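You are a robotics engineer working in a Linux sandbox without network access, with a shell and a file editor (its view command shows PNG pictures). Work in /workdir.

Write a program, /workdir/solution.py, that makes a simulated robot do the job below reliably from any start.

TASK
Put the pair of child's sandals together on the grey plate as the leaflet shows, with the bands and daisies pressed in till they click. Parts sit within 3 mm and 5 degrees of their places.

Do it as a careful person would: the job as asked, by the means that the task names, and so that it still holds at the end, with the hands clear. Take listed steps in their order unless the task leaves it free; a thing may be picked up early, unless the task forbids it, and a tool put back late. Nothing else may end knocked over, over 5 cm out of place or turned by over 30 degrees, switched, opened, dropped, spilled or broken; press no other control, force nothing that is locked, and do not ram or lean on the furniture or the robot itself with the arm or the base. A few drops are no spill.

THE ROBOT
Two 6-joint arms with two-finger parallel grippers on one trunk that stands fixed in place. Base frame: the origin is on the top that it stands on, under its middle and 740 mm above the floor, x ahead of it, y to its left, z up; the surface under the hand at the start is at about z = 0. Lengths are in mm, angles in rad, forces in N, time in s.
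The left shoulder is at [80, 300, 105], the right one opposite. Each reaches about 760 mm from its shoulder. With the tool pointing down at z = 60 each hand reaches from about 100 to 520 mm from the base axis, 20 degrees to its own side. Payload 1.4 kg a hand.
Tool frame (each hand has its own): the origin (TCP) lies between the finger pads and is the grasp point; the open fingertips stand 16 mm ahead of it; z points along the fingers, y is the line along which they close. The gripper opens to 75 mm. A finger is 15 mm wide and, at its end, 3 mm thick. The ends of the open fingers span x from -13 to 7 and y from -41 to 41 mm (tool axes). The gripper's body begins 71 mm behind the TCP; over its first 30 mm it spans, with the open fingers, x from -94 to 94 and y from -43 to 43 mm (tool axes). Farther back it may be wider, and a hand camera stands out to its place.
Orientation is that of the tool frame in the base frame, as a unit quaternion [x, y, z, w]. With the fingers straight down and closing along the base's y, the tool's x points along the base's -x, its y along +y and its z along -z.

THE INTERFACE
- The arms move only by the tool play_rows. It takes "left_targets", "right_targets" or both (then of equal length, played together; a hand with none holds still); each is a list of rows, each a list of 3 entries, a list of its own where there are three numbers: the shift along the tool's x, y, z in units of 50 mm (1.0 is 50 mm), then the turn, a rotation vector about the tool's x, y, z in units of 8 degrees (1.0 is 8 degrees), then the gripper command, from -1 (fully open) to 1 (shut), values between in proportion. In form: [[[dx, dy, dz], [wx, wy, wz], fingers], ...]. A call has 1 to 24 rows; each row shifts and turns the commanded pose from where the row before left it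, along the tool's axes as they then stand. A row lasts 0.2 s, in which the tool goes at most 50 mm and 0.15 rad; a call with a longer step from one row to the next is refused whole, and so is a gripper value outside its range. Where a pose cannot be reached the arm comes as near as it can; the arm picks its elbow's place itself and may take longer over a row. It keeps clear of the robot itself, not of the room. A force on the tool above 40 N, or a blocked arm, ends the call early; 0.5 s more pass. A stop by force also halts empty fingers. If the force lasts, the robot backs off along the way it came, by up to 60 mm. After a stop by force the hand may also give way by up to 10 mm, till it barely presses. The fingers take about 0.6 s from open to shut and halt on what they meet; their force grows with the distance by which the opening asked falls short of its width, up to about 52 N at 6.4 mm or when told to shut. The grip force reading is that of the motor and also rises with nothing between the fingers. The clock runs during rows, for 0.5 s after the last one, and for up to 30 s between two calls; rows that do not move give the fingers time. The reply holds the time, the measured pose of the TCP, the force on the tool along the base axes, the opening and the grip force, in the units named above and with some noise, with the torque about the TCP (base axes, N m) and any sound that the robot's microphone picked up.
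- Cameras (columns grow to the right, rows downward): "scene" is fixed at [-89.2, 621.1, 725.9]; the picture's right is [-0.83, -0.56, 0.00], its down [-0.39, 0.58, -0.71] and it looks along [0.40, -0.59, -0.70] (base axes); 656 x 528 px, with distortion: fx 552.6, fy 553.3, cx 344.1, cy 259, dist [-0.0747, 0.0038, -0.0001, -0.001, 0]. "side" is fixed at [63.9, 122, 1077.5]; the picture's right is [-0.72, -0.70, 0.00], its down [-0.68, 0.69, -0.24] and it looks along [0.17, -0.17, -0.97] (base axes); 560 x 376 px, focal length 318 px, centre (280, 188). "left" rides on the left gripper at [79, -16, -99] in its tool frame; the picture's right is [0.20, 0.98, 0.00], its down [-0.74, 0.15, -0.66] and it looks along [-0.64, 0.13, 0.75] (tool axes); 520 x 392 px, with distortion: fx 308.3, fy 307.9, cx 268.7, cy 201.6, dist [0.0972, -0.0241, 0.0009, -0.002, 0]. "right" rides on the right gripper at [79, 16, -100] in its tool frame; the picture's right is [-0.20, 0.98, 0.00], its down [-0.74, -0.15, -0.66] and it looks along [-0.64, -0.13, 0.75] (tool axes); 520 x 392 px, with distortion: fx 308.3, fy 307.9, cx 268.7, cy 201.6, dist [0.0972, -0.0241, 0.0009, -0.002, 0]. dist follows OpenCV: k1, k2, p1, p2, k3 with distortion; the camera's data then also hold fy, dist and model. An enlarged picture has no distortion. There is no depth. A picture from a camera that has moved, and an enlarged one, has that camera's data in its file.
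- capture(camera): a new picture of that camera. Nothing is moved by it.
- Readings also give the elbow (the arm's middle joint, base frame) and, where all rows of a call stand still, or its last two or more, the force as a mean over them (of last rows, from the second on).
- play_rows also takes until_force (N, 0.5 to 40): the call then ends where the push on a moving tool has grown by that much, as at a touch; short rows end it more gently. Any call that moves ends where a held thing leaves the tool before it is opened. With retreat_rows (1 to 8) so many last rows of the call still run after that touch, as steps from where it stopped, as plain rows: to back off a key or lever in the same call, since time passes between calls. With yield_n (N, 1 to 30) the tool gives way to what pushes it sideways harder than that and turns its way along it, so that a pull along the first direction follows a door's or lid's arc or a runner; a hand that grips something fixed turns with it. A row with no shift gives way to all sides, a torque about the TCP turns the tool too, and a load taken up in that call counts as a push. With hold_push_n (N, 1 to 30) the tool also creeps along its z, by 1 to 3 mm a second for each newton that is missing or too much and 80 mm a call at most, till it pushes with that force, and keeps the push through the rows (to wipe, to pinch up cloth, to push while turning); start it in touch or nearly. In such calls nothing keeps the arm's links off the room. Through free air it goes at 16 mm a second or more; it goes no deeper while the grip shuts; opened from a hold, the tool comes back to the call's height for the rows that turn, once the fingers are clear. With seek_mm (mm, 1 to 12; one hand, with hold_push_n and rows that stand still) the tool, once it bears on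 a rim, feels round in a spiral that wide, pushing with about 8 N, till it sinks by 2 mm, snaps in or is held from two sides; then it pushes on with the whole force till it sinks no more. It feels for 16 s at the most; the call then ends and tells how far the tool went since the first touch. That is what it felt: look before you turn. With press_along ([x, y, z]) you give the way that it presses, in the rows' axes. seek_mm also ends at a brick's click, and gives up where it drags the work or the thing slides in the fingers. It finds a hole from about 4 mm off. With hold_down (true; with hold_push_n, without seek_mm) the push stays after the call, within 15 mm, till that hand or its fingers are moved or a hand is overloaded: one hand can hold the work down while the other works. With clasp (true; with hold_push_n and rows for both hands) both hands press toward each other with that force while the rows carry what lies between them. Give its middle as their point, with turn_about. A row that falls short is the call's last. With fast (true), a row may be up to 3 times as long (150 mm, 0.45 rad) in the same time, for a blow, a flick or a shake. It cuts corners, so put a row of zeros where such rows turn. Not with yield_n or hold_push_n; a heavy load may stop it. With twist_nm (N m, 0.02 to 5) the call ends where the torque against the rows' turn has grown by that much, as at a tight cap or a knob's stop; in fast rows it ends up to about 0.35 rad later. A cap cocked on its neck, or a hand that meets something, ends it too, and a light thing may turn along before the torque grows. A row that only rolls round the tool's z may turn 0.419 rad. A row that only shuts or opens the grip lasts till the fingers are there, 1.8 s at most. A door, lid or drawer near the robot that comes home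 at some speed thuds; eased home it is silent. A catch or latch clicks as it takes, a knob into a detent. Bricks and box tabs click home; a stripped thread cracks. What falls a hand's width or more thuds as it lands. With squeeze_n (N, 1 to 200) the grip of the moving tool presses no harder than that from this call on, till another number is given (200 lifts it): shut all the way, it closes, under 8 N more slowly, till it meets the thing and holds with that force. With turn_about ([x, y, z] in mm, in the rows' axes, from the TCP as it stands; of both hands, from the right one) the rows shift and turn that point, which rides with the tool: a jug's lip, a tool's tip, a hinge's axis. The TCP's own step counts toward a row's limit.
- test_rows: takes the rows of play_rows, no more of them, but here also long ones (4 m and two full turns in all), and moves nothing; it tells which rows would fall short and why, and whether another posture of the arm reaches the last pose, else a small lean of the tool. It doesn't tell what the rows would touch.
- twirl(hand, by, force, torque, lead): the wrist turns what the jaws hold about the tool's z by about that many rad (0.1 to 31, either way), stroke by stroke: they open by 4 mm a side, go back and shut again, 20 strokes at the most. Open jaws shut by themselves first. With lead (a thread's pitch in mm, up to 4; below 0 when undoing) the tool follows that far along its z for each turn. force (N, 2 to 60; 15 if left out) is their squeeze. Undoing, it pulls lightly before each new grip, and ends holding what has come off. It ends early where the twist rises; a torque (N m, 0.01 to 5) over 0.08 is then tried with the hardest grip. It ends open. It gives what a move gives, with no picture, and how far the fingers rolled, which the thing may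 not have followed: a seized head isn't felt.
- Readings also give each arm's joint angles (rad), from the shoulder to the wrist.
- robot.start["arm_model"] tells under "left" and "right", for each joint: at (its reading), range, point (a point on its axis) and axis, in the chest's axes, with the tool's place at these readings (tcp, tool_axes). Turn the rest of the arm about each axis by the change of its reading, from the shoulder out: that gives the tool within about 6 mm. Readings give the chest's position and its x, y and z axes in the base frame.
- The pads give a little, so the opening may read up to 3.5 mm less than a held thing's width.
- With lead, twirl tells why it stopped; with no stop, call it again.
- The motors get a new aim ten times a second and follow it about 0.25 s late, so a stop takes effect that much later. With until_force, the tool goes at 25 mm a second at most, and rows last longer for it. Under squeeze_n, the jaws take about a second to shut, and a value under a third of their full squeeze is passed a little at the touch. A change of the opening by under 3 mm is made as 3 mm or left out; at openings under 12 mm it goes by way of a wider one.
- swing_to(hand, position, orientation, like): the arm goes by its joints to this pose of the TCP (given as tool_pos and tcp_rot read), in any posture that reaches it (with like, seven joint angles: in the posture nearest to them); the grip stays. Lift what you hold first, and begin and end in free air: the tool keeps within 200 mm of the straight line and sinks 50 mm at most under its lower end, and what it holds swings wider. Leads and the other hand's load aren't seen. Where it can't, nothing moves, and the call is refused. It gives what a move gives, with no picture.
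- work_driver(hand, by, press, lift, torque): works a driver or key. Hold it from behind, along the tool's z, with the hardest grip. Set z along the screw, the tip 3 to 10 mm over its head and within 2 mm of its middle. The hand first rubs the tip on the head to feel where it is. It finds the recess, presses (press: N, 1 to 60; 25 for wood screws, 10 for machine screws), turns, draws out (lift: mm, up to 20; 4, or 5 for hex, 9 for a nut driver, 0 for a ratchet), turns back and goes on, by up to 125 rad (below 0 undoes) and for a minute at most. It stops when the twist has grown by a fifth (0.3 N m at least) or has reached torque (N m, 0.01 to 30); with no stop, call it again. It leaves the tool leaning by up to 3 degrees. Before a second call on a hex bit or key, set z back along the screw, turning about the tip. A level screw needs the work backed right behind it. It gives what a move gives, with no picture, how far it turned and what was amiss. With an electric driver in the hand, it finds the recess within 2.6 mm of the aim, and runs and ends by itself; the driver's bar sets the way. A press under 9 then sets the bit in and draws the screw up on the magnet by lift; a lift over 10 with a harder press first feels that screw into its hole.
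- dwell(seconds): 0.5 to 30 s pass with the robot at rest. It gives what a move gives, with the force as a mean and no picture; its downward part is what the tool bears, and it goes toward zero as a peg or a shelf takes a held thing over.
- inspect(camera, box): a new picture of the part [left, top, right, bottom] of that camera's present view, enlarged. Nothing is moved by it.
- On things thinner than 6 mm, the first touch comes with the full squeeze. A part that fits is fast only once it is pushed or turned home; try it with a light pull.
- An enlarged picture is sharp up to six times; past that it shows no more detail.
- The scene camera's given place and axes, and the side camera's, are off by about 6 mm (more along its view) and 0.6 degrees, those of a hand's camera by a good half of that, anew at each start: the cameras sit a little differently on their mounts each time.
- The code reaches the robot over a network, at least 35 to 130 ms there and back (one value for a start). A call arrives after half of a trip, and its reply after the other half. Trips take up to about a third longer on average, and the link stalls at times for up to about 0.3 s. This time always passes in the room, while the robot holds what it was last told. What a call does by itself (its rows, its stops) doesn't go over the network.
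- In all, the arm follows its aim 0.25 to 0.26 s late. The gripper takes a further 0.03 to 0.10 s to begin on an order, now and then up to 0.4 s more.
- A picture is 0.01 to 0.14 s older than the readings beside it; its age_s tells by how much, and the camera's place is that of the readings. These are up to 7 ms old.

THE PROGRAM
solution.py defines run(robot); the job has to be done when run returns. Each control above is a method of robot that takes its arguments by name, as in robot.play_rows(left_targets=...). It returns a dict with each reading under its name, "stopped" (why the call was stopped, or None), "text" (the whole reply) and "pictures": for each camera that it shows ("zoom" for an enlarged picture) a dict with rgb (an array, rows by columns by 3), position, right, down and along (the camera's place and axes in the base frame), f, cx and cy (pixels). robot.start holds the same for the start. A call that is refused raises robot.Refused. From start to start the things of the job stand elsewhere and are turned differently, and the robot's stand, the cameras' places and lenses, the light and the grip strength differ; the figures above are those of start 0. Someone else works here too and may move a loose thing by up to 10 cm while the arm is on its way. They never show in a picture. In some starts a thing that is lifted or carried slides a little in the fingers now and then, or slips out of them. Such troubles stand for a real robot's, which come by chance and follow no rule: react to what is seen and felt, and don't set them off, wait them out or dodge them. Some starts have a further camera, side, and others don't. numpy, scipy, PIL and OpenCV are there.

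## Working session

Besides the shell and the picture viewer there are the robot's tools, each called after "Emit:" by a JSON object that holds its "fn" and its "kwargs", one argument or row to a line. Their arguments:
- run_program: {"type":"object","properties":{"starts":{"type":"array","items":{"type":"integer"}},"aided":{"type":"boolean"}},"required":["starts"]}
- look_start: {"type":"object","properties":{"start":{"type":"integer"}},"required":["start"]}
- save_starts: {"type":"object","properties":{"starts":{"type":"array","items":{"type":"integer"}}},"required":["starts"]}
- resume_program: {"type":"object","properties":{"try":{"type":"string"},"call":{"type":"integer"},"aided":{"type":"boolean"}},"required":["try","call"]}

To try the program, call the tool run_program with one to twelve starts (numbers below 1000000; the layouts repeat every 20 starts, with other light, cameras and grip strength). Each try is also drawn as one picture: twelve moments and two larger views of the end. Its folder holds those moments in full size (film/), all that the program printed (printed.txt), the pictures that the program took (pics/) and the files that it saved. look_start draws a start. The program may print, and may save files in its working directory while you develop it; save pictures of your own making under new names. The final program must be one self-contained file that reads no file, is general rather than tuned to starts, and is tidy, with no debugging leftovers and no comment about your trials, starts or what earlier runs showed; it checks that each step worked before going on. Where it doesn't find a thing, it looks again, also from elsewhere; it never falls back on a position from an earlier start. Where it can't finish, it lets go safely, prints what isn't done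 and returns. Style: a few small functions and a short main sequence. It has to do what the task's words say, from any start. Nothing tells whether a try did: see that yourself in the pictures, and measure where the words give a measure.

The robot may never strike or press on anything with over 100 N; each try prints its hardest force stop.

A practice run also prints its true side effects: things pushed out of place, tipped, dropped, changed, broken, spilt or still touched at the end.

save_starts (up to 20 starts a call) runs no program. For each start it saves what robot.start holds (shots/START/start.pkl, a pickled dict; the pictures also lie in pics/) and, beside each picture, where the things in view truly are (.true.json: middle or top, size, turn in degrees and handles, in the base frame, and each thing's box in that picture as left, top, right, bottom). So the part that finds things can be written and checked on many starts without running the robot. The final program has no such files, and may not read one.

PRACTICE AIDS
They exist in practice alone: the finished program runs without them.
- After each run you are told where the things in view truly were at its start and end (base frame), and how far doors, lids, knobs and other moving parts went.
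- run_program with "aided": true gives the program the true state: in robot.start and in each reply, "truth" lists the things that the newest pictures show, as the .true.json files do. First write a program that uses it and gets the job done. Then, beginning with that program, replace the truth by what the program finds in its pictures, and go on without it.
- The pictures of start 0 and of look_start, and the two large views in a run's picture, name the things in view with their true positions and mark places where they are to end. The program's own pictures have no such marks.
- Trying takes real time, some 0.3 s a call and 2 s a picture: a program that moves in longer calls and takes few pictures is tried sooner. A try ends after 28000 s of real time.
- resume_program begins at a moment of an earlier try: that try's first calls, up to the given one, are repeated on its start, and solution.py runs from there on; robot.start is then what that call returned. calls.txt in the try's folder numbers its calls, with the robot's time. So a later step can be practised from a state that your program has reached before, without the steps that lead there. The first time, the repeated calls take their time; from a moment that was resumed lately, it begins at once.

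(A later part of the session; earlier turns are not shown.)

Emit:
{"fn": "run_program", "kwargs": {
  "starts": [100,101,102,103,104,106,107,108,110,112,113,115]
}}

```text
start 100: the program ran to its end; ended at 1256 s after 1048 calls; force stops 0; side effects: none; picture: runs/053_start100/film.png
truly, at the start (base frame, mm): sandal assembly plate middle [310.0, -40.0, 8.0], turned -90.0 degrees; left sandal tread middle [277.0, 95.0, 25.0], turned 23.0 degrees; left cork platform middle [301.0, 240.0, 23.0], turned 5.0 degrees; left footbed middle [293.0, 340.0, 19.0], turned 5.0 degrees; right sandal tread middle [285.0, -170.0, 29.0], turned 142.0 degrees; right cork platform middle [303.0, -322.0, 23.0], turned 0.0 degrees; right footbed middle [303.0, -422.0, 19.0], turned 0.0 degrees; instep band middle [553.0, 379.0, 8.0], turned -93.0 degrees; middle band middle [487.0, 151.0, 32.0], turned 5.0 degrees; left toe band middle [585.0, 272.0, 8.0], turned 119.0 degrees; daisy stud middle [434.0, 274.0, 15.0], turned -36.0 degrees; instep band middle [485.0, -379.0, 19.0], turned -74.0 degrees; middle band middle [481.0, -218.0, 32.0], turned 0.0 degrees; right toe band middle [563.0, -312.0, 8.0], turned 92.0 degrees; daisy stud middle [439.0, -245.0, 15.0], turned -131.0 degrees; right sandal parts board middle [345.0, -323.0, 11.0], turned -90.0 degrees
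truly, at the end (base frame, mm): sandal assembly plate middle [310.0, -40.0, 8.0], turned -90.0 degrees; left sandal tread middle [309.0, 11.0, 21.0], turned 1.0 degrees; left cork platform middle [309.0, 11.0, 21.0], turned 1.0 degrees; left footbed middle [309.0, 11.0, 31.0], turned 1.0 degrees; right sandal tread middle [309.0, -89.0, 21.0], turned 0.0 degrees; right cork platform middle [309.0, -89.0, 21.0], turned 0.0 degrees; right footbed middle [309.0, -89.0, 31.0], turned 0.0 degrees; instep band middle [303.0, 15.0, 51.0], turned -179.0 degrees; middle band middle [343.0, 12.0, 43.0], turned 1.0 degrees; left toe band middle [381.0, 10.0, 42.0], turned 1.0 degrees; daisy stud middle [381.0, 10.0, 64.0], turned -28.0 degrees; instep band middle [303.0, -93.0, 51.0], turned 0.0 degrees; middle band middle [343.0, -89.0, 43.0], turned 180.0 degrees; right toe band middle [382.0, -87.0, 42.0], turned 180.0 degrees; daisy stud middle [382.0, -87.0, 64.0], turned 90.0 degrees; duster middle [264.0, 505.0, 19.0], its own corners [[333.0, 550.0, 1.0], [312.0, 476.0, 18.0], [174.0, 454.0, 1.0], [177.0, 536.0, 11.0]], 24% lying open
 ] 0.0 20 stopped in row 16 snap [ 0.22 -0.65 -2.46  0.68 -1.14  0.03] [-4.5, -2.7, 2.5]
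[1032]  refine 170 daisy 0.92/116 [-0.2, -0.3, -1.3, 0.0, 0.2, 0.1] | footbed 0.89/36 [-0.2, -0.1, -0.4, 0.0, 0.1, -0.1] | instep 0.50/0  | middle 0.95/84  | toe 0.93/36 
[1032]    miss [-0.1 -0.3  0.3  0.3  0.1  0.6] 0.3
[1037]  refine 171 plate 0.95/85 [0.0, 0.0, 0.0, 0.0, 0.0, 0.0] | footbed 0.89/22 [0.0, 0.0, 0.0, 0.0, 0.0, 0.0] | instep 0.73/129  | middle 0.97/116  | toe 0.91/80 
[1037] SANDAL left left [-1.3  1.6  0.  -0.  -0.   1. ]
[1043]  refine 172 plate 0.96/75 [0.0, 0.0, 0.0, 0.0, 0.0, 0.0] | footbed 0.95/83 [0.0, 0.0, 0.0, 0.0, 0.0, 0.0] | instep 0.91/90  | middle 0.91/83  | toe 0.96/68 
[1043] SANDAL left right [-1.4  1.7  0.  -0.  -0.   1.1]
[1046]  refine 173 plate 0.94/79 [0.0, 0.0, 0.0, 0.0, 0.0, 0.0] | footbed 0.97/106 [0.0, 0.0, 0.0, 0.0, 0.0, 0.0] | instep 0.77/106  | middle 0.93/136  | toe 0.91/87 
[1046] SANDAL right right [-1.1  1.  -0.  -0.  -0.  -0.1]
Both sandals are put together.
.                                                                                                                                                                                                                                                                                                                                                                                                                                                                                                                                                                                                                                                                                                                                                                                                                                                                                                                                                                                                                                                                                                                                                                                                                                                                                                                                                                                                                                                                                                          
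clicks 8 troubles 0 errors 0 heard []

start 101: the program ran to its end; ended at 1074 s after 971 calls; force stops 0; side effects: none; picture: runs/053_start101/film.png
truly, at the start (base frame, mm): sandal assembly plate middle [287.0, 30.0, 8.0], turned -86.0 degrees; left sandal tread middle [273.0, 207.0, 29.0], turned 0.0 degrees; left cork platform middle [273.0, 307.0, 23.0], turned 0.0 degrees; left footbed middle [273.0, 407.0, 19.0], turned 0.0 degrees; right sandal tread middle [273.0, -157.0, 29.0], turned 0.0 degrees; right cork platform middle [273.0, -257.0, 23.0], turned 0.0 degrees; right footbed middle [273.0, -357.0, 19.0], turned 0.0 degrees; instep band middle [457.0, 396.0, 19.0], turned -76.0 degrees; middle band middle [451.0, 203.0, 32.0], turned 0.0 degrees; left toe band middle [515.0, 290.0, 8.0], turned 169.0 degrees; daisy stud middle [423.0, 291.0, 15.0], turned 108.0 degrees; instep band middle [440.0, -454.0, 8.0], turned 74.0 degrees; middle band middle [451.0, -153.0, 32.0], turned 0.0 degrees; right toe band middle [451.0, -263.0, 31.0], turned 0.0 degrees; daisy stud middle [408.0, -157.0, 15.0], turned 69.0 degrees; left sandal parts board middle [315.0, 308.0, 11.0], turned -90.0 degrees
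truly, at the end (base frame, mm): sandal assembly plate middle [287.0, 30.0, 8.0], turned -86.0 degrees; left sandal tread middle [283.0, 81.0, 21.0], turned 5.0 degrees; left cork platform middle [282.0, 81.0, 21.0], turned 5.0 degrees; left footbed middle [282.0, 81.0, 31.0], turned 5.0 degrees; right sandal tread middle [290.0, -19.0, 21.0], turned 4.0 degrees; right cork platform middle [290.0, -20.0, 21.0], turned 4.0 degrees; right footbed middle [290.0, -20.0, 31.0], turned 4.0 degrees; instep band middle [276.0, 84.0, 51.0], turned 5.0 degrees; middle band middle [316.0, 84.0, 43.0], turned -175.0 degrees; left toe band middle [355.0, 85.0, 42.0], turned -175.0 degrees; daisy stud middle [355.0, 85.0, 64.0], turned 95.0 degrees; instep band middle [284.0, -24.0, 51.0], turned -176.0 degrees; middle band middle [323.0, -17.0, 43.0], turned 4.0 degrees; right toe band middle [362.0, -12.0, 42.0], turned 4.0 degrees; daisy stud middle [362.0, -12.0, 64.0], turned 93.0 degrees; left sandal parts board middle [315.0, 308.0, 11.0], turned -90.0 degrees
0.1, 0.2, 0.2] | footbed 0.93/39 [0.6, 0.2, 0.7, -0.1, -0.0, -0.1] | instep 0.50/0  | middle 0.93/83  | toe 0.93/39 
[954] over [-0.16  0.34  1.66 -0.01  0.04  0.03] [1.0, 0.9, 0.5]
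[955] HEARD snap
[955] press right [0.26 0.23 1.  ] 0.0 20 stopped in row 19 snap [-1.82 -0.52 -3.1   0.81 -1.43  0.02] [-3.4, -2.5, 2.8]
[958]  refine 162 daisy 0.97/120 [0.5, -0.6, -1.4, 0.1, 0.2, 0.0] | footbed 0.93/39 [0.5, -0.3, -0.6, -0.0, 0.1, -0.0] | instep 0.50/0  | middle 0.90/80  | toe 0.93/38 
[958]    miss [ 0.4  0.2  0.6 -0.3  0.1 -0.6] 0.4
[963]  refine 163 plate 0.94/75 [0.0, 0.0, 0.0, 0.0, 0.0, 0.0] | footbed 0.88/86 [0.0, 0.0, 0.0, 0.0, 0.0, 0.0] | instep 0.74/98  | middle 0.89/125  | toe 0.82/63 
[963] SANDAL left left [-1.   0.6  0.   0.   0.   0.7]
[969]  refine 164 plate 0.92/58 [0.0, 0.0, 0.0, 0.0, 0.0, 0.0] | footbed 0.95/53 [0.0, 0.0, 0.0, 0.0, 0.0, 0.0] | instep 0.75/135  | middle 0.85/85  | toe 0.89/59 
[969] SANDAL right right [-1.2 -0.3 -0.   0.  -0.  -0. ]
Both sandals are put together.
.                                                                                                                                                                                                                                                                                                                                                                                                                                                                                                                                                                                                                                                                                                                                                                                                                                                                                                                                                                                                                                                                                                                                                                                                                                                                                                                                                                                                                                                                                                          
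clicks 8 troubles 0 errors 0 heard []

start 102: the program ran to its end; ended at 1134 s after 988 calls; force stops 0; side effects: none; picture: runs/053_start102/film.png
truly, at the start (base frame, mm): sandal assembly plate middle [252.0, 9.0, 8.0], turned -89.0 degrees; left sandal tread middle [255.0, 208.0, 29.0], turned -3.0 degrees; left cork platform middle [260.0, 308.0, 23.0], turned -3.0 degrees; left footbed middle [265.0, 408.0, 19.0], turned -3.0 degrees; right sandal tread middle [316.0, -103.0, 28.0], turned 7.0 degrees; right cork platform middle [273.0, -257.0, 23.0], turned 0.0 degrees; right footbed middle [273.0, -357.0, 19.0], turned 0.0 degrees; instep band middle [452.0, 440.0, 14.0], turned -135.0 degrees; middle band middle [494.0, 277.0, 8.0], turned -147.0 degrees; left toe band middle [438.0, 305.0, 31.0], turned -3.0 degrees; daisy stud middle [419.0, 392.0, 15.0], turned 42.0 degrees; instep band middle [503.0, -331.0, 9.0], turned -171.0 degrees; middle band middle [494.0, -439.0, 8.0], turned -53.0 degrees; right toe band middle [451.0, -263.0, 31.0], turned 0.0 degrees; daisy stud middle [409.0, -235.0, 15.0], turned 159.0 degrees; right sandal parts board middle [315.0, -258.0, 11.0], turned -90.0 degrees
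truly, at the end (base frame, mm): sandal assembly plate middle [252.0, 9.0, 8.0], turned -89.0 degrees; left sandal tread middle [251.0, 60.0, 21.0], turned 1.0 degrees; left cork platform middle [251.0, 59.0, 21.0], turned 1.0 degrees; left footbed middle [251.0, 59.0, 31.0], turned 1.0 degrees; right sandal tread middle [253.0, -41.0, 21.0], turned 1.0 degrees; right cork platform middle [252.0, -41.0, 21.0], turned 1.0 degrees; right footbed middle [252.0, -41.0, 31.0], turned 1.0 degrees; instep band middle [244.0, 63.0, 51.0], turned -179.0 degrees; middle band middle [284.0, 61.0, 43.0], turned 2.0 degrees; left toe band middle [323.0, 59.0, 42.0], turned -179.0 degrees; daisy stud middle [323.0, 59.0, 64.0], turned -88.0 degrees; instep band middle [246.0, -45.0, 51.0], turned -179.0 degrees; middle band middle [286.0, -41.0, 43.0], turned -179.0 degrees; right toe band middle [325.0, -38.0, 42.0], turned -179.0 degrees; daisy stud middle [325.0, -38.0, 64.0], turned -89.0 degrees; left sandal parts board middle [302.0, 307.0, 11.0], turned -93.0 degrees
.3  1.  ] 0.0 20 stopped in row 16 snap [-0.76 -0.85 -2.46  1.04 -1.4   0.07] [-3.7, -2.5, 2.7]
[972]  refine 163 daisy 0.92/114 [0.4, -0.6, -1.5, 0.0, 0.2, -0.3] | footbed 0.78/32 [0.7, -0.0, -0.3, 0.0, 0.1, -0.3] | instep 0.50/0  | middle 0.95/84  | toe 0.93/38 
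[972]    miss [ 0.2  0.2 -0.3  0.1 -0.3  0. ] 0.3
[977]  refine 164 plate 0.97/86 [0.0, 0.0, 0.0, 0.0, 0.0, 0.0] | footbed 0.49/58 [0.0, 0.0, 0.0, 0.0, 0.0, 0.0] | instep 0.69/90  | middle 0.85/119  | toe 0.87/116 
[977] SANDAL left left [-1.1 -0.1  0.   0.  -0.   0.9]
[983]  refine 165 plate 0.94/80 [0.0, 0.0, 0.0, 0.0, 0.0, 0.0] | footbed 0.87/59 [0.0, 0.0, 0.0, 0.0, 0.0, 0.0] | instep 0.81/113  | middle 0.89/115  | toe 0.90/58 
[983] SANDAL left right [-0.7  1.3  0.  -0.  -0.   0.9]
[986]  refine 166 plate 0.90/81 [0.0, 0.0, 0.0, 0.0, 0.0, 0.0] | footbed 0.98/129 [0.0, 0.0, 0.0, 0.0, 0.0, 0.0] | instep 0.85/118  | middle 0.84/123  | toe 0.87/85 
[986] SANDAL right right [-0.6 -0.6  0.  -0.  -0.   0.1]
Both sandals are put together.
.                                                                                                                                                                                                                                                                                                                                                                                                                                                                                                                                                                                                                                                                                                                                                                                                                                                                                                                                                                                                                                                                                                                                                                                                                                                                                                                                                                                                                                                                                                          
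clicks 8 troubles 1 errors 0 heard []

start 103: the program ran to its end; ended at 1181 s after 1069 calls; force stops 0; side effects: none; picture: runs/053_start103/film.png
truly, at the start (base frame, mm): sandal assembly plate middle [311.0, 77.0, 8.0], turned -87.0 degrees; left sandal tread middle [235.0, 227.0, 25.0], turned -17.0 degrees; left cork platform middle [323.0, 357.0, 23.0], turned 0.0 degrees; left footbed middle [323.0, 457.0, 19.0], turned 0.0 degrees; right sandal tread middle [282.0, -75.0, 27.0], turned 18.0 degrees; right cork platform middle [321.0, -207.0, 23.0], turned 0.0 degrees; right footbed middle [321.0, -307.0, 19.0], turned 0.0 degrees; instep band middle [533.0, 436.0, 13.0], turned -152.0 degrees; middle band middle [501.0, 253.0, 32.0], turned 0.0 degrees; left toe band middle [507.0, 352.0, 20.0], turned -77.0 degrees; daisy stud middle [450.0, 308.0, 21.0], turned -90.0 degrees; instep band middle [520.0, -395.0, 8.0], turned 123.0 degrees; middle band middle [499.0, -102.0, 32.0], turned 0.0 degrees; right toe band middle [499.0, -212.0, 31.0], turned 0.0 degrees; daisy stud middle [455.0, -248.0, 15.0], turned 154.0 degrees; left sandal parts board middle [365.0, 358.0, 11.0], turned -90.0 degrees
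truly, at the end (base frame, mm): sandal assembly plate middle [311.0, 77.0, 8.0], turned -87.0 degrees; left sandal tread middle [308.0, 127.0, 21.0], turned 3.0 degrees; left cork platform middle [309.0, 127.0, 21.0], turned 3.0 degrees; left footbed middle [309.0, 127.0, 31.0], turned 3.0 degrees; right sandal tread middle [313.0, 27.0, 21.0], turned 2.0 degrees; right cork platform middle [313.0, 27.0, 21.0], turned 2.0 degrees; right footbed middle [313.0, 26.0, 31.0], turned 2.0 degrees; instep band middle [302.0, 130.0, 51.0], turned -178.0 degrees; middle band middle [342.0, 128.0, 43.0], turned -178.0 degrees; left toe band middle [381.0, 128.0, 42.0], turned -178.0 degrees; daisy stud middle [381.0, 128.0, 64.0], turned 32.0 degrees; instep band middle [306.0, 23.0, 51.0], turned 2.0 degrees; middle band middle [346.0, 28.0, 43.0], turned 2.0 degrees; right toe band middle [385.0, 32.0, 42.0], turned 2.0 degrees; daisy stud middle [385.0, 32.0, 64.0], turned -148.0 degrees; left sandal parts board middle [365.0, 358.0, 11.0], turned -90.0 degrees
0.3] | footbed 0.55/20 [0.2, 0.0, 0.3, 0.0, -0.1, 0.2] | instep 0.50/0  | middle 0.94/88  | toe 0.93/40 
[1051] over [ 0.47  0.1   1.63  0.07 -0.01  0.01] [2.4, -3.2, 1.5]
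[1052] HEARD snap
[1052] press left [ 0.28 -0.22  1.  ] 0.0 20 stopped in row 21 snap [-0.81  1.27 -3.36 -1.56 -2.37 -0.  ] [-5.1, 2.8, 2.5]
[1055]  refine 175 daisy 0.90/115 [0.3, 0.1, -0.8, 0.0, -0.1, -0.1] | footbed 0.93/36 [0.4, -0.4, -0.2, 0.1, 0.1, -0.1] | instep 0.50/0  | middle 0.97/94  | toe 0.94/44 
[1055]    miss [ 1.1 -0.4  1.1 -0.1  0.6 -0.2] 1.1
[1059]  refine 176 plate 0.91/70 [0.0, 0.0, 0.0, 0.0, 0.0, 0.0] | footbed 0.65/95 [0.0, 0.0, 0.0, 0.0, 0.0, 0.0] | instep 0.53/72  | middle 0.87/121  | toe 0.77/103 
[1059] SANDAL left left [-1.2 -0.3 -0.   0.  -0.  -0. ]
[1066]  refine 177 plate 0.94/61 [0.0, 0.0, 0.0, 0.0, 0.0, 0.0] | footbed 0.83/62 [0.0, 0.0, 0.0, 0.0, 0.0, 0.0] | instep 0.77/71  | middle 0.88/112  | toe 0.94/97 
[1066] SANDAL right right [-1.3 -0.8  0.  -0.   0.  -0.5]
Both sandals are put together.
.                                                                                                                                                                                                                                                                                                                                                                                                                                                                                                                                                                                                                                                                                                                                                                                                                                                                                                                                                                                                                                                                                                                                                                                                                                                                                                                                                                                                                                                                                                          
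clicks 8 troubles 0 errors 0 heard []

start 104: the program ran to its end; ended at 1194 s after 990 calls; force stops 0; side effects: none; picture: runs/053_start104/film.png
truly, at the start (base frame, mm): sandal assembly plate middle [280.0, -25.0, 8.0], turned -90.0 degrees; left sandal tread middle [205.0, 102.0, 25.0], turned 149.0 degrees; left cork platform middle [273.0, 251.0, 23.0], turned 0.0 degrees; left footbed middle [274.0, 351.0, 19.0], turned 0.0 degrees; right sandal tread middle [304.0, -161.0, 26.0], turned 173.0 degrees; right cork platform middle [273.0, -307.0, 23.0], turned 0.0 degrees; right footbed middle [273.0, -407.0, 19.0], turned 0.0 degrees; instep band middle [480.0, 411.0, 8.0], turned 42.0 degrees; middle band middle [451.0, 145.0, 32.0], turned 0.0 degrees; left toe band middle [451.0, 255.0, 31.0], turned 0.0 degrees; daisy stud middle [388.0, 167.0, 15.0], turned 93.0 degrees; instep band middle [451.0, -418.0, 40.0], turned 0.0 degrees; middle band middle [451.0, -203.0, 32.0], turned 0.0 degrees; right toe band middle [412.0, -328.0, 16.0], turned -64.0 degrees; daisy stud middle [409.0, -443.0, 15.0], turned -144.0 degrees; right sandal parts board middle [315.0, -308.0, 11.0], turned -90.0 degrees
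truly, at the end (base frame, mm): sandal assembly plate middle [280.0, -25.0, 8.0], turned -90.0 degrees; left sandal tread middle [280.0, 23.0, 21.0], turned 0.0 degrees; left cork platform middle [279.0, 23.0, 21.0], turned 0.0 degrees; left footbed middle [279.0, 23.0, 31.0], turned 0.0 degrees; right sandal tread middle [280.0, -76.0, 21.0], turned 0.0 degrees; right cork platform middle [280.0, -76.0, 21.0], turned 0.0 degrees; right footbed middle [279.0, -76.0, 31.0], turned 0.0 degrees; instep band middle [273.0, 27.0, 51.0], turned 0.0 degrees; middle band middle [313.0, 23.0, 43.0], turned 0.0 degrees; left toe band middle [352.0, 21.0, 42.0], turned 0.0 degrees; daisy stud middle [352.0, 21.0, 64.0], turned 150.0 degrees; instep band middle [274.0, -80.0, 51.0], turned 0.0 degrees; middle band middle [313.0, -77.0, 43.0], turned -180.0 degrees; right toe band middle [352.0, -74.0, 42.0], turned 180.0 degrees; daisy stud middle [352.0, -74.0, 64.0], turned 88.0 degrees; duster middle [214.0, 505.0, 19.0], its own corners [[283.0, 550.0, 1.0], [262.0, 476.0, 18.0], [124.0, 454.0, 1.0], [127.0, 536.0, 11.0]], 24% lying open
ep 0.90/108  | middle 0.94/61  | toe 0.50/0 
[973] SANDAL left left [-1.5 -1.9  0.   0.  -0.   0.4]
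[974]  refine 174 plate 0.86/16 [0.0, 0.0, 0.0, 0.0, 0.0, 0.0] | footbed 0.72/44 [0.0, 0.0, 0.0, 0.0, 0.0, 0.0] | instep 0.89/107  | middle 0.94/61  | toe 0.50/0 
[974] SANDAL left left [-1.5 -1.9 -0.   0.  -0.   0.4]
[975]  refine 175 plate 0.86/16 [0.0, 0.0, 0.0, 0.0, 0.0, 0.0] | footbed 0.72/44 [0.0, 0.0, 0.0, 0.0, 0.0, 0.0] | instep 0.89/107  | middle 0.94/61  | toe 0.50/0 
[975] SANDAL left left [-1.5 -1.9  0.   0.  -0.   0.4]
[981]  refine 176 plate 0.96/67 [0.0, 0.0, 0.0, 0.0, 0.0, 0.0] | footbed 0.75/79 [0.0, 0.0, 0.0, 0.0, 0.0, 0.0] | instep 0.85/118  | middle 0.85/118  | toe 0.86/86 
[981] SANDAL left left [-1.  -1.8  0.   0.  -0.   0.3]
[988]  refine 177 plate 0.94/90 [0.0, 0.0, 0.0, 0.0, 0.0, 0.0] | footbed 0.96/114 [0.0, 0.0, 0.0, 0.0, 0.0, 0.0] | instep 0.82/109  | middle 0.86/150  | toe 0.82/61 
[988] SANDAL right right [-0.6 -1.3  0.  -0.   0.  -0.1]
Both sandals are put together.
.                                                                                                                                                                                                                                                                                                                                                                                                                                                                                                                                                                                                                                                                                                                                                                                                                                                                                                                                                                                                                                                                                                                                                                                                                                                                                                                                                                                                                                                                                                          
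clicks 8 troubles 0 errors 0 heard []

start 106: the program ran to its end; ended at 1068 s after 949 calls; force stops 0; side effects: none; picture: runs/053_start106/film.png
truly, at the start (base frame, mm): sandal assembly plate middle [327.0, -9.0, 8.0], turned -90.0 degrees; left sandal tread middle [319.0, 192.0, 29.0], turned 1.0 degrees; left cork platform middle [317.0, 292.0, 23.0], turned 1.0 degrees; left footbed middle [314.0, 392.0, 19.0], turned 1.0 degrees; right sandal tread middle [292.0, -130.0, 26.0], turned -143.0 degrees; right cork platform middle [320.0, -291.0, 23.0], turned 0.0 degrees; right footbed middle [320.0, -391.0, 19.0], turned 0.0 degrees; instep band middle [500.0, 422.0, 23.0], turned 68.0 degrees; middle band middle [582.0, 305.0, 8.0], turned 63.0 degrees; left toe band middle [494.0, 302.0, 31.0], turned 1.0 degrees; daisy stud middle [471.0, 196.0, 15.0], turned 120.0 degrees; instep band middle [463.0, -355.0, 16.0], turned 59.0 degrees; middle band middle [498.0, -187.0, 32.0], turned 0.0 degrees; right toe band middle [498.0, -297.0, 31.0], turned 0.0 degrees; daisy stud middle [447.0, -242.0, 21.0], turned -90.0 degrees; left sandal parts board middle [359.0, 293.0, 11.0], turned -89.0 degrees
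truly, at the end (base frame, mm): sandal assembly plate middle [327.0, -9.0, 8.0], turned -90.0 degrees; left sandal tread middle [327.0, 42.0, 21.0], turned 0.0 degrees; left cork platform middle [327.0, 42.0, 21.0], turned 0.0 degrees; left footbed middle [327.0, 42.0, 31.0], turned 0.0 degrees; right sandal tread middle [327.0, -57.0, 21.0], turned 0.0 degrees; right cork platform middle [327.0, -58.0, 21.0], turned 0.0 degrees; right footbed middle [327.0, -57.0, 31.0], turned 0.0 degrees; instep band middle [321.0, 46.0, 51.0], turned -180.0 degrees; middle band middle [360.0, 42.0, 43.0], turned 0.0 degrees; left toe band middle [399.0, 40.0, 42.0], turned 0.0 degrees; daisy stud middle [399.0, 40.0, 64.0], turned 91.0 degrees; instep band middle [321.0, -61.0, 51.0], turned -180.0 degrees; middle band middle [361.0, -58.0, 43.0], turned 0.0 degrees; right toe band middle [399.0, -56.0, 42.0], turned 0.0 degrees; daisy stud middle [399.0, -56.0, 64.0], turned -90.0 degrees; duster middle [264.0, 555.0, 19.0], its own corners [[333.0, 600.0, 1.0], [312.0, 526.0, 18.0], [174.0, 504.0, 1.0], [177.0, 586.0, 11.0]], 24% lying open
.1, 0.1] | footbed 0.93/38 [0.5, -0.3, 0.4, -0.1, 0.1, -0.1] | instep 0.50/0  | middle 0.90/79  | toe 0.93/37 
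[932] over [ 0.14  0.66  0.43  0.02 -0.06  0.15] [4.4, 3.4, 1.4]
[933] HEARD snap
[933] press right [0.28 0.18 1.  ] 0.0 20 stopped in row 18 snap [-1.23 -0.95 -2.29  0.96 -1.43  0.15] [-4.3, -3.6, 1.4]
[936]  refine 156 daisy 0.96/119 [0.4, -1.7, -1.5, 0.1, 0.0, -0.3] | footbed 0.93/38 [0.8, -1.3, -0.5, -0.0, 0.1, -0.2] | instep 0.50/0  | middle 0.91/80  | toe 0.88/35 
[936]    miss [ 0.   0.  -0.2  0.3  0.1  0.2] 0.1
[941]  refine 157 plate 0.96/82 [0.0, 0.0, 0.0, 0.0, 0.0, 0.0] | footbed 0.88/122 [0.0, 0.0, 0.0, 0.0, 0.0, 0.0] | instep 0.77/105  | middle 0.87/128  | toe 0.88/112 
[941] SANDAL left left [-1.1  1.5  0.   0.  -0.   0.4]
[947]  refine 158 plate 0.96/91 [0.0, 0.0, 0.0, 0.0, 0.0, 0.0] | footbed 0.97/105 [0.0, 0.0, 0.0, 0.0, 0.0, 0.0] | instep 0.90/137  | middle 0.95/140  | toe 0.88/69 
[947] SANDAL right right [-0.7  1.5  0.  -0.  -0.  -0.2]
Both sandals are put together.
.                                                                                                                                                                                                                                                                                                                                                                                                                                                                                                                                                                                                                                                                                                                                                                                                                                                                                                                                                                                                                                                                                                                                                                                                                                                                                                                                                                                                                                                                                                          
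clicks 8 troubles 0 errors 0 heard []

start 107: the program ran to its end; ended at 1171 s after 999 calls; force stops 0; side effects: none; picture: runs/053_start107/film.png
truly, at the start (base frame, mm): sandal assembly plate middle [303.0, 61.0, 8.0], turned -90.0 degrees; left sandal tread middle [323.0, 257.0, 29.0], turned 0.0 degrees; left cork platform middle [323.0, 357.0, 23.0], turned 0.0 degrees; left footbed middle [323.0, 457.0, 19.0], turned 0.0 degrees; right sandal tread middle [238.0, -68.0, 24.0], turned -16.0 degrees; right cork platform middle [313.0, -216.0, 23.0], turned 1.0 degrees; right footbed middle [315.0, -316.0, 19.0], turned 1.0 degrees; instep band middle [578.0, 465.0, 8.0], turned 160.0 degrees; middle band middle [467.0, 203.0, 13.0], turned -50.0 degrees; left toe band middle [585.0, 358.0, 8.0], turned 26.0 degrees; daisy stud middle [453.0, 384.0, 15.0], turned 178.0 degrees; instep band middle [493.0, -322.0, 40.0], turned 1.0 degrees; middle band middle [488.0, -107.0, 32.0], turned 1.0 degrees; right toe band middle [491.0, -217.0, 31.0], turned 1.0 degrees; daisy stud middle [446.0, -231.0, 15.0], turned 105.0 degrees; left sandal parts board middle [365.0, 358.0, 11.0], turned -90.0 degrees
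truly, at the end (base frame, mm): sandal assembly plate middle [303.0, 61.0, 8.0], turned -90.0 degrees; left sandal tread middle [303.0, 112.0, 21.0], turned 0.0 degrees; left cork platform middle [302.0, 112.0, 21.0], turned 0.0 degrees; left footbed middle [302.0, 112.0, 31.0], turned 0.0 degrees; right sandal tread middle [302.0, 12.0, 21.0], turned 0.0 degrees; right cork platform middle [302.0, 12.0, 21.0], turned 0.0 degrees; right footbed middle [302.0, 11.0, 31.0], turned 0.0 degrees; instep band middle [296.0, 116.0, 51.0], turned 0.0 degrees; middle band middle [336.0, 112.0, 43.0], turned -180.0 degrees; left toe band middle [375.0, 110.0, 42.0], turned 0.0 degrees; daisy stud middle [375.0, 110.0, 64.0], turned 150.0 degrees; instep band middle [296.0, 8.0, 51.0], turned 180.0 degrees; middle band middle [336.0, 11.0, 43.0], turned 0.0 degrees; right toe band middle [375.0, 14.0, 42.0], turned 0.0 degrees; daisy stud middle [375.0, 14.0, 64.0], turned 150.0 degrees; left sandal parts board middle [365.0, 358.0, 11.0], turned -90.0 degrees
 0.0, -0.0] | footbed 0.76/29 [0.2, 0.8, 0.7, -0.0, 0.0, 0.0] | instep 0.50/0  | middle 0.96/88  | toe 0.93/40 
[982] over [ 0.09  0.44 -0.29  0.11  0.14  0.17] [0.7, -1.8, 1.2]
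[983] HEARD snap
[983] press left [ 0.29 -0.24  1.  ] 0.0 20 stopped in row 17 snap [-0.32  0.72 -3.12 -0.83 -1.42  0.02] [-3.9, 4.4, 1.9]
[986]  refine 163 daisy 0.89/113 [0.3, 0.6, -1.3, -0.0, -0.0, 0.3] | footbed 0.76/29 [-0.0, -0.2, -0.2, 0.1, 0.2, 0.1] | instep 0.50/0  | middle 0.95/90  | toe 0.94/42 
[986]    miss [ 0.4 -0.5 -0.4  0.  -0.3 -0.3] 0.6
[991]  refine 164 plate 0.96/78 [0.0, 0.0, 0.0, 0.0, 0.0, 0.0] | footbed 0.91/114 [0.0, 0.0, 0.0, 0.0, 0.0, 0.0] | instep 0.91/118  | middle 0.93/136  | toe 0.91/74 
[991] SANDAL left left [-1.4  0.9  0.   0.  -0.   0.5]
[997]  refine 165 plate 0.92/66 [0.0, 0.0, 0.0, 0.0, 0.0, 0.0] | footbed 0.97/82 [0.0, 0.0, 0.0, 0.0, 0.0, 0.0] | instep 0.81/118  | middle 0.83/112  | toe 0.90/75 
[997] SANDAL right right [-1.5  0.1  0.   0.  -0.   0. ]
Both sandals are put together.
.                                                                                                                                                                                                                                                                                                                                                                                                                                                                                                                                                                                                                                                                                                                                                                                                                                                                                                                                                                                                                                                                                                                                                                                                                                                                                                                                                                                                                                                                                                          
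clicks 8 troubles 0 errors 0 heard []

start 108: the program ran to its end; ended at 1114 s after 959 calls; force stops 0; side effects: none; picture: runs/053_start108/film.png
truly, at the start (base frame, mm): sandal assembly plate middle [259.0, -20.0, 8.0], turned -90.0 degrees; left sandal tread middle [270.0, 160.0, 29.0], turned 0.0 degrees; left cork platform middle [271.0, 260.0, 23.0], turned 0.0 degrees; left footbed middle [272.0, 360.0, 19.0], turned 0.0 degrees; right sandal tread middle [273.0, -207.0, 29.0], turned 0.0 degrees; right cork platform middle [273.0, -307.0, 23.0], turned 0.0 degrees; right footbed middle [273.0, -407.0, 19.0], turned 0.0 degrees; instep band middle [513.0, 361.0, 8.0], turned -152.0 degrees; middle band middle [412.0, 20.0, 8.0], turned 3.0 degrees; left toe band middle [517.0, 260.0, 8.0], turned 15.0 degrees; daisy stud middle [410.0, 117.0, 15.0], turned 54.0 degrees; instep band middle [459.0, -439.0, 19.0], turned 105.0 degrees; middle band middle [451.0, -203.0, 32.0], turned 0.0 degrees; right toe band middle [451.0, -313.0, 31.0], turned 0.0 degrees; daisy stud middle [411.0, -170.0, 15.0], turned 117.0 degrees; right sandal parts board middle [315.0, -308.0, 11.0], turned -90.0 degrees
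truly, at the end (base frame, mm): sandal assembly plate middle [259.0, -20.0, 8.0], turned -90.0 degrees; left sandal tread middle [258.0, 30.0, 21.0], turned 1.0 degrees; left cork platform middle [258.0, 30.0, 21.0], turned 1.0 degrees; left footbed middle [258.0, 30.0, 31.0], turned 1.0 degrees; right sandal tread middle [259.0, -71.0, 21.0], turned 0.0 degrees; right cork platform middle [259.0, -71.0, 21.0], turned 0.0 degrees; right footbed middle [259.0, -71.0, 31.0], turned 0.0 degrees; instep band middle [251.0, 33.0, 51.0], turned -179.0 degrees; middle band middle [291.0, 30.0, 43.0], turned -179.0 degrees; left toe band middle [330.0, 28.0, 42.0], turned 1.0 degrees; daisy stud middle [330.0, 28.0, 64.0], turned 29.0 degrees; instep band middle [252.0, -75.0, 51.0], turned 180.0 degrees; middle band middle [292.0, -72.0, 43.0], turned 0.0 degrees; right toe band middle [331.0, -69.0, 42.0], turned 0.0 degrees; daisy stud middle [331.0, -69.0, 64.0], turned 153.0 degrees; duster middle [214.0, 505.0, 19.0], its own corners [[283.0, 550.0, 1.0], [262.0, 476.0, 18.0], [124.0, 454.0, 1.0], [127.0, 536.0, 11.0]], 24% lying open
-0.0, 0.1] | footbed 0.77/30 [-0.5, -0.3, 0.2, -0.1, 0.1, 0.2] | instep 0.50/0  | middle 0.96/85  | toe 0.93/35 
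[942] over [ 0.05 -1.13  0.03  0.09 -0.05 -0.16] [0.4, 1.0, 1.6]
[943] HEARD snap
[943] press right [0.32 0.19 1.  ] 0.0 20 stopped in row 15 snap [-0.79 -1.23 -1.78  0.78 -0.87 -0.04] [-2.7, -2.9, 2.8]
[946]  refine 155 daisy 0.89/113 [-0.1, -0.3, -0.6, -0.1, -0.0, 0.0] | footbed 0.81/35 [-0.2, -0.0, 0.3, -0.0, 0.1, 0.1] | instep 0.50/0  | middle 0.97/87  | toe 0.93/35 
[946]    miss [-0.  -0.  -0.2 -0.3  0.8  3.4] 0.1
[951]  refine 156 plate 0.88/64 [0.0, 0.0, 0.0, 0.0, 0.0, 0.0] | footbed 0.93/48 [0.0, 0.0, 0.0, 0.0, 0.0, 0.0] | instep 0.81/132  | middle 0.93/118  | toe 0.91/87 
[951] SANDAL left left [-1.6 -0.1  0.   0.  -0.   1.1]
[957]  refine 157 plate 0.95/86 [0.0, 0.0, 0.0, 0.0, 0.0, 0.0] | footbed 0.96/85 [0.0, 0.0, 0.0, 0.0, 0.0, 0.0] | instep 0.90/136  | middle 0.94/134  | toe 0.83/62 
[957] SANDAL right right [-1.5 -1.5  0.  -0.  -0.  -0.5]
Both sandals are put together.
.                                                                                                                                                                                                                                                                                                                                                                                                                                                                                                                                                                                                                                                                                                                                                                                                                                                                                                                                                                                                                                                                                                                                                                                                                                                                                                                                                                                                                                                                                                          
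clicks 8 troubles 0 errors 0 heard []

start 110: the program ran to its end; ended at 1390 s after 1145 calls; force stops 0; side effects: none; picture: runs/053_start110/film.png
truly, at the start (base frame, mm): sandal assembly plate middle [330.0, -75.0, 8.0], turned -90.0 degrees; left sandal tread middle [275.0, 54.0, 26.0], turned 42.0 degrees; left cork platform middle [323.0, 207.0, 23.0], turned 0.0 degrees; left footbed middle [323.0, 307.0, 19.0], turned 0.0 degrees; right sandal tread middle [269.0, -236.0, 26.0], turned -179.0 degrees; right cork platform middle [317.0, -365.0, 23.0], turned 3.0 degrees; right footbed middle [322.0, -465.0, 19.0], turned 3.0 degrees; instep band middle [478.0, 372.0, 13.0], turned -114.0 degrees; middle band middle [501.0, 103.0, 32.0], turned 0.0 degrees; left toe band middle [546.0, 220.0, 25.0], turned 86.0 degrees; daisy stud middle [462.0, 93.0, 15.0], turned -29.0 degrees; instep band middle [553.0, -469.0, 8.0], turned -166.0 degrees; middle band middle [490.0, -252.0, 32.0], turned 3.0 degrees; right toe band middle [495.0, -362.0, 31.0], turned 3.0 degrees; daisy stud middle [453.0, -300.0, 17.0], turned -92.0 degrees; right sandal parts board middle [359.0, -363.0, 11.0], turned -87.0 degrees
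truly, at the end (base frame, mm): sandal assembly plate middle [330.0, -75.0, 8.0], turned -90.0 degrees; left sandal tread middle [329.0, -26.0, 21.0], turned 0.0 degrees; left cork platform middle [329.0, -26.0, 21.0], turned 0.0 degrees; left footbed middle [329.0, -26.0, 31.0], turned 0.0 degrees; right sandal tread middle [330.0, -126.0, 21.0], turned 0.0 degrees; right cork platform middle [330.0, -125.0, 21.0], turned 0.0 degrees; right footbed middle [330.0, -125.0, 31.0], turned 0.0 degrees; instep band middle [323.0, -22.0, 51.0], turned 0.0 degrees; middle band middle [363.0, -26.0, 43.0], turned 0.0 degrees; left toe band middle [402.0, -28.0, 42.0], turned -1.0 degrees; daisy stud middle [402.0, -28.0, 64.0], turned 150.0 degrees; instep band middle [323.0, -129.0, 51.0], turned -1.0 degrees; middle band middle [363.0, -126.0, 43.0], turned 179.0 degrees; right toe band middle [402.0, -124.0, 42.0], turned 179.0 degrees; daisy stud middle [402.0, -124.0, 64.0], turned -91.0 degrees; duster middle [264.0, 455.0, 19.0], its own corners [[333.0, 500.0, 1.0], [312.0, 426.0, 18.0], [174.0, 404.0, 1.0], [177.0, 486.0, 11.0]], 24% lying open
2] | footbed 0.93/40 [-0.0, 0.4, -0.2, 0.0, -0.0, 0.0] | instep 0.50/0  | middle 0.88/74  | toe 0.93/40 
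[1126] over [-0.12  0.11  0.11 -0.1   0.12  0.13] [-1.1, -0.3, 0.4]
[1127] HEARD snap
[1127] press right [0.27 0.22 1.  ] 0.0 20 stopped in row 14 snap [-1.22 -1.4  -2.17  0.72 -1.12  0.06] [-2.6, -0.2, 5.0]
[1130]  refine 184 daisy 0.97/124 [0.5, -1.9, -1.3, 0.0, 0.1, -0.3] | footbed 0.94/41 [0.8, -1.5, 0.0, 0.0, 0.1, -0.3] | instep 0.50/0  | middle 0.88/75  | toe 0.89/37 
[1130]    miss [-0.   0.4 -0.5  0.   0.1 -0.1] 0.4
[1136]  refine 185 plate 0.94/63 [0.0, 0.0, 0.0, 0.0, 0.0, 0.0] | footbed 0.83/93 [0.0, 0.0, 0.0, 0.0, 0.0, 0.0] | instep 0.88/133  | middle 0.92/127  | toe 0.92/74 
[1136] SANDAL left left [-1.1 -0.9  0.   0.  -0.  -0.2]
[1143]  refine 186 plate 0.96/73 [0.0, 0.0, 0.0, 0.0, 0.0, 0.0] | footbed 0.96/98 [0.0, 0.0, 0.0, 0.0, 0.0, 0.0] | instep 0.71/97  | middle 0.88/134  | toe 0.96/103 
[1143] SANDAL right right [-0.5 -0.4  0.  -0.  -0.  -0.5]
Both sandals are put together.
.                                                                                                                                                                                                                                                                                                                                                                                                                                                                                                                                                                                                                                                                                                                                                                                                                                                                                                                                                                                                                                                                                                                                                                                                                                                                                                                                                                                                                                                                                                          
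clicks 8 troubles 4 errors 0 heard []

start 112: the program ran to its end; ended at 1124 s after 923 calls; force stops 0; side effects: none; picture: runs/053_start112/film.png
truly, at the start (base frame, mm): sandal assembly plate middle [329.0, -65.0, 8.0], turned -93.0 degrees; left sandal tread middle [322.0, 49.0, 25.0], turned 159.0 degrees; left cork platform middle [323.0, 207.0, 23.0], turned 0.0 degrees; left footbed middle [323.0, 307.0, 19.0], turned 0.0 degrees; right sandal tread middle [323.0, -261.0, 29.0], turned -2.0 degrees; right cork platform middle [320.0, -361.0, 23.0], turned -2.0 degrees; right footbed middle [317.0, -461.0, 19.0], turned -2.0 degrees; instep band middle [500.0, 353.0, 13.0], turned -154.0 degrees; middle band middle [501.0, 103.0, 32.0], turned 0.0 degrees; left toe band middle [501.0, 213.0, 31.0], turned 0.0 degrees; daisy stud middle [450.0, 158.0, 21.0], turned -90.0 degrees; instep band middle [535.0, -446.0, 13.0], turned -12.0 degrees; middle band middle [501.0, -262.0, 32.0], turned -2.0 degrees; right toe band middle [498.0, -372.0, 31.0], turned -2.0 degrees; daisy stud middle [464.0, -238.0, 15.0], turned 91.0 degrees; right sandal parts board middle [362.0, -363.0, 11.0], turned -92.0 degrees
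truly, at the end (base frame, mm): sandal assembly plate middle [329.0, -65.0, 8.0], turned -93.0 degrees; left sandal tread middle [332.0, -17.0, 21.0], turned -3.0 degrees; left cork platform middle [331.0, -17.0, 21.0], turned -3.0 degrees; left footbed middle [331.0, -17.0, 31.0], turned -3.0 degrees; right sandal tread middle [326.0, -116.0, 21.0], turned -3.0 degrees; right cork platform middle [325.0, -115.0, 21.0], turned -3.0 degrees; right footbed middle [325.0, -115.0, 31.0], turned -3.0 degrees; instep band middle [325.0, -13.0, 51.0], turned -3.0 degrees; middle band middle [365.0, -18.0, 43.0], turned -2.0 degrees; left toe band middle [403.0, -23.0, 42.0], turned -3.0 degrees; daisy stud middle [403.0, -23.0, 64.0], turned -92.0 degrees; instep band middle [319.0, -119.0, 51.0], turned -4.0 degrees; middle band middle [359.0, -118.0, 43.0], turned 177.0 degrees; right toe band middle [398.0, -117.0, 42.0], turned 177.0 degrees; daisy stud middle [398.0, -117.0, 64.0], turned -33.0 degrees; duster middle [264.0, 455.0, 19.0], its own corners [[333.0, 500.0, 1.0], [312.0, 426.0, 18.0], [174.0, 404.0, 1.0], [177.0, 486.0, 11.0]], 24% lying open
0.0, 0.0] | footbed 0.80/32 [-0.2, -0.2, 0.3, -0.0, 0.1, -0.0] | instep 0.50/0  | middle 0.96/82  | toe 0.93/35 
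[904] over [ 0.29 -0.39  0.3   0.12 -0.19 -0.18] [-0.5, -0.2, 2.2]
[905] HEARD snap
[905] press right [0.37 0.27 1.  ] 0.0 20 stopped in row 16 snap [-1.31 -0.56 -3.29  0.67 -1.27  0.33] [-3.3, -2.3, 2.8]
[908]  refine 156 daisy 0.93/119 [0.9, -1.3, -1.5, 0.1, -0.2, 0.1] | footbed 0.81/35 [0.8, -0.7, -0.4, 0.0, 0.1, -0.2] | instep 0.50/0  | middle 0.96/83  | toe 0.89/36 
[908]    miss [-0.1 -0.   0.   0.8 -0.4  0.3] 0.1
[914]  refine 157 plate 0.93/68 [0.0, 0.0, 0.0, 0.0, 0.0, 0.0] | footbed 0.73/85 [0.0, 0.0, 0.0, 0.0, 0.0, 0.0] | instep 0.91/143  | middle 0.90/124  | toe 0.79/78 
[914] SANDAL left left [-0.7 -1.6  0.   0.  -0.   0.5]
[921]  refine 158 plate 0.89/55 [0.0, 0.0, 0.0, 0.0, 0.0, 0.0] | footbed 0.94/46 [0.0, 0.0, 0.0, 0.0, 0.0, 0.0] | instep 0.75/101  | middle 0.94/145  | toe 0.90/66 
[921] SANDAL right right [-1.  -1.   0.   0.   0.  -0.4]
Both sandals are put together.
.                                                                                                                                                                                                                                                                                                                                                                                                                                                                                                                                                                                                                                                                                                                                                                                                                                                                                                                                                                                                                                                                                                                                                                                                                                                                                                                                                                                                                                                                                                          
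clicks 8 troubles 0 errors 0 heard []

start 113: the program ran to its end; ended at 1101 s after 951 calls; force stops 0; side effects: none; picture: runs/053_start113/film.png
truly, at the start (base frame, mm): sandal assembly plate middle [269.0, 27.0, 8.0], turned -95.0 degrees; left sandal tread middle [264.0, 206.0, 29.0], turned 0.0 degrees; left cork platform middle [265.0, 306.0, 23.0], turned 0.0 degrees; left footbed middle [265.0, 406.0, 19.0], turned 0.0 degrees; right sandal tread middle [260.0, -164.0, 29.0], turned 0.0 degrees; right cork platform middle [260.0, -264.0, 23.0], turned 0.0 degrees; right footbed middle [259.0, -364.0, 19.0], turned 0.0 degrees; instep band middle [443.0, 415.0, 40.0], turned 0.0 degrees; middle band middle [442.0, 200.0, 32.0], turned 0.0 degrees; left toe band middle [465.0, 310.0, 19.0], turned -9.0 degrees; daisy stud middle [398.0, 300.0, 15.0], turned -11.0 degrees; instep band middle [497.0, -394.0, 8.0], turned -28.0 degrees; middle band middle [438.0, -161.0, 32.0], turned 0.0 degrees; right toe band middle [502.0, -189.0, 8.0], turned 163.0 degrees; daisy stud middle [387.0, -215.0, 21.0], turned -90.0 degrees; left sandal parts board middle [307.0, 306.0, 11.0], turned -90.0 degrees
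truly, at the end (base frame, mm): sandal assembly plate middle [269.0, 27.0, 8.0], turned -95.0 degrees; left sandal tread middle [272.0, 76.0, 21.0], turned -6.0 degrees; left cork platform middle [272.0, 76.0, 21.0], turned -5.0 degrees; left footbed middle [272.0, 76.0, 31.0], turned -5.0 degrees; right sandal tread middle [264.0, -23.0, 21.0], turned -6.0 degrees; right cork platform middle [263.0, -23.0, 21.0], turned -6.0 degrees; right footbed middle [263.0, -23.0, 31.0], turned -6.0 degrees; instep band middle [266.0, 81.0, 51.0], turned -5.0 degrees; middle band middle [305.0, 74.0, 43.0], turned 175.0 degrees; left toe band middle [344.0, 68.0, 42.0], turned 175.0 degrees; daisy stud middle [344.0, 68.0, 64.0], turned -35.0 degrees; instep band middle [257.0, -26.0, 51.0], turned -6.0 degrees; middle band middle [297.0, -27.0, 43.0], turned -6.0 degrees; right toe band middle [336.0, -29.0, 42.0], turned 174.0 degrees; daisy stud middle [336.0, -29.0, 64.0], turned -34.0 degrees; left sandal parts board middle [307.0, 306.0, 11.0], turned -90.0 degrees
 0.0, 0.1] | footbed 0.77/31 [0.2, -0.1, 0.4, -0.0, 0.1, -0.1] | instep 0.50/0  | middle 0.97/83  | toe 0.92/33 
[934] over [-0.19 -0.53 -0.84  0.09  0.17  0.02] [-2.1, -2.7, -1.9]
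[935] HEARD snap
[935] press right [0.32 0.33 1.  ] 0.0 20 stopped in row 15 snap [-1.14 -0.84 -1.57  1.22 -1.15  0.05] [-4.2, -3.1, 1.8]
[938]  refine 159 daisy 0.94/118 [0.2, -1.2, -1.2, 0.1, 0.0, 0.1] | footbed 0.84/34 [0.3, -1.0, -0.3, -0.0, 0.0, 0.0] | instep 0.50/0  | middle 0.93/80  | toe 0.93/34 
[938]    miss [-0.2 -0.2 -0.4 -0.2  0.4  2. ] 0.3
[943]  refine 160 plate 0.97/88 [0.0, 0.0, 0.0, 0.0, 0.0, 0.0] | footbed 0.70/84 [0.0, 0.0, 0.0, 0.0, 0.0, 0.0] | instep 0.72/101  | middle 0.95/145  | toe 0.88/109 
[943] SANDAL left left [-2.1 -0.2  0.   0.  -0.   0.5]
[949]  refine 161 plate 0.93/61 [0.0, 0.0, 0.0, 0.0, 0.0, 0.0] | footbed 0.94/44 [0.0, 0.0, 0.0, 0.0, 0.0, 0.0] | instep 0.81/86  | middle 0.92/113  | toe 0.86/81 
[949] SANDAL right right [-0.6 -0.8  0.   0.  -0.  -1.1]
Both sandals are put together.
.                                                                                                                                                                                                                                                                                                                                                                                                                                                                                                                                                                                                                                                                                                                                                                                                                                                                                                                                                                                                                                                                                                                                                                                                                                                                                                                                                                                                                                                                                                          
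clicks 8 troubles 0 errors 0 heard []

start 115: the program ran to its end; ended at 1152 s after 1003 calls; force stops 0; side effects: none; picture: runs/053_start115/film.png
truly, at the start (base frame, mm): sandal assembly plate middle [312.0, 128.0, 8.0], turned -95.0 degrees; left sandal tread middle [323.0, 307.0, 29.0], turned 0.0 degrees; left cork platform middle [323.0, 407.0, 23.0], turned 0.0 degrees; left footbed middle [323.0, 507.0, 19.0], turned 0.0 degrees; right sandal tread middle [306.0, -66.0, 29.0], turned 2.0 degrees; right cork platform middle [310.0, -166.0, 23.0], turned 2.0 degrees; right footbed middle [314.0, -266.0, 19.0], turned 2.0 degrees; instep band middle [497.0, 557.0, 20.0], turned 102.0 degrees; middle band middle [501.0, 303.0, 32.0], turned 0.0 degrees; left toe band middle [501.0, 413.0, 31.0], turned 0.0 degrees; daisy stud middle [462.0, 364.0, 17.0], turned -68.0 degrees; instep band middle [539.0, -123.0, 8.0], turned -160.0 degrees; middle band middle [483.0, -54.0, 32.0], turned 2.0 degrees; right toe band middle [465.0, -134.0, 16.0], turned -100.0 degrees; daisy stud middle [461.0, -274.0, 15.0], turned 96.0 degrees; duster middle [264.0, 655.0, 19.0], its own corners [[333.0, 700.0, 1.0], [312.0, 626.0, 18.0], [174.0, 604.0, 1.0], [177.0, 686.0, 11.0]], 24% lying open
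truly, at the end (base frame, mm): sandal assembly plate middle [312.0, 128.0, 8.0], turned -95.0 degrees; left sandal tread middle [316.0, 177.0, 21.0], turned -5.0 degrees; left cork platform middle [316.0, 177.0, 21.0], turned -5.0 degrees; left footbed middle [316.0, 177.0, 31.0], turned -5.0 degrees; right sandal tread middle [307.0, 79.0, 21.0], turned -5.0 degrees; right cork platform middle [307.0, 79.0, 21.0], turned -5.0 degrees; right footbed middle [307.0, 79.0, 31.0], turned -5.0 degrees; instep band middle [310.0, 181.0, 51.0], turned 175.0 degrees; middle band middle [350.0, 174.0, 43.0], turned -5.0 degrees; left toe band middle [388.0, 169.0, 42.0], turned 175.0 degrees; daisy stud middle [388.0, 169.0, 64.0], turned -33.0 degrees; instep band middle [301.0, 76.0, 51.0], turned 175.0 degrees; middle band middle [341.0, 76.0, 43.0], turned -5.0 degrees; right toe band middle [380.0, 75.0, 42.0], turned 175.0 degrees; daisy stud middle [380.0, 75.0, 64.0], turned 143.0 degrees; left sandal parts board middle [366.0, 408.0, 11.0], turned -90.0 degrees
0.1, 0.0] | footbed 0.93/36 [0.0, 0.6, -0.0, -0.1, -0.1, 0.1] | instep 0.50/0  | middle 0.97/89  | toe 0.94/41 
[987] over [-0.76  1.01  1.29 -0.08 -0.13 -0.02] [-1.2, 0.5, 1.5]
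[988] HEARD snap
[988] press left [ 0.27 -0.27  1.  ] 0.0 20 stopped in row 15 snap [-0.28  1.59 -2.17 -0.77 -1.12  0.09] [-4.6, 1.3, 2.8]
[991]  refine 165 daisy 0.95/122 [0.2, -0.0, -1.8, 0.1, 0.0, 0.2] | footbed 0.93/36 [0.1, -0.1, -0.4, 0.1, 0.1, -0.0] | instep 0.50/0  | middle 0.95/89  | toe 0.94/44 
[991]    miss [ 0.1  0.1 -0.3  0.4  0.1 -1.6] 0.2
[995]  refine 166 plate 0.84/51 [0.0, 0.0, 0.0, 0.0, 0.0, 0.0] | footbed 0.94/79 [0.0, 0.0, 0.0, 0.0, 0.0, 0.0] | instep 0.79/108  | middle 0.87/121  | toe 0.90/88 
[995] SANDAL left left [-1.5 -0.3  0.  -0.  -0.   0.3]
[1001]  refine 167 plate 0.94/77 [0.0, 0.0, 0.0, 0.0, 0.0, 0.0] | footbed 0.98/138 [0.0, 0.0, 0.0, 0.0, 0.0, 0.0] | instep 0.71/82  | middle 0.96/150  | toe 0.79/64 
[1001] SANDAL right right [-0.5  0.3  0.  -0.  -0.   0.1]
Both sandals are put together.
.                                                                                                                                                                                                                                                                                                                                                                                                                                                                                                                                                                                                                                                                                                                                                                                                                                                                                                                                                                                                                                                                                                                                                                                                                                                                                                                                                                                                                                                                                                          
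clicks 8 troubles 0 errors 0 heard []
```

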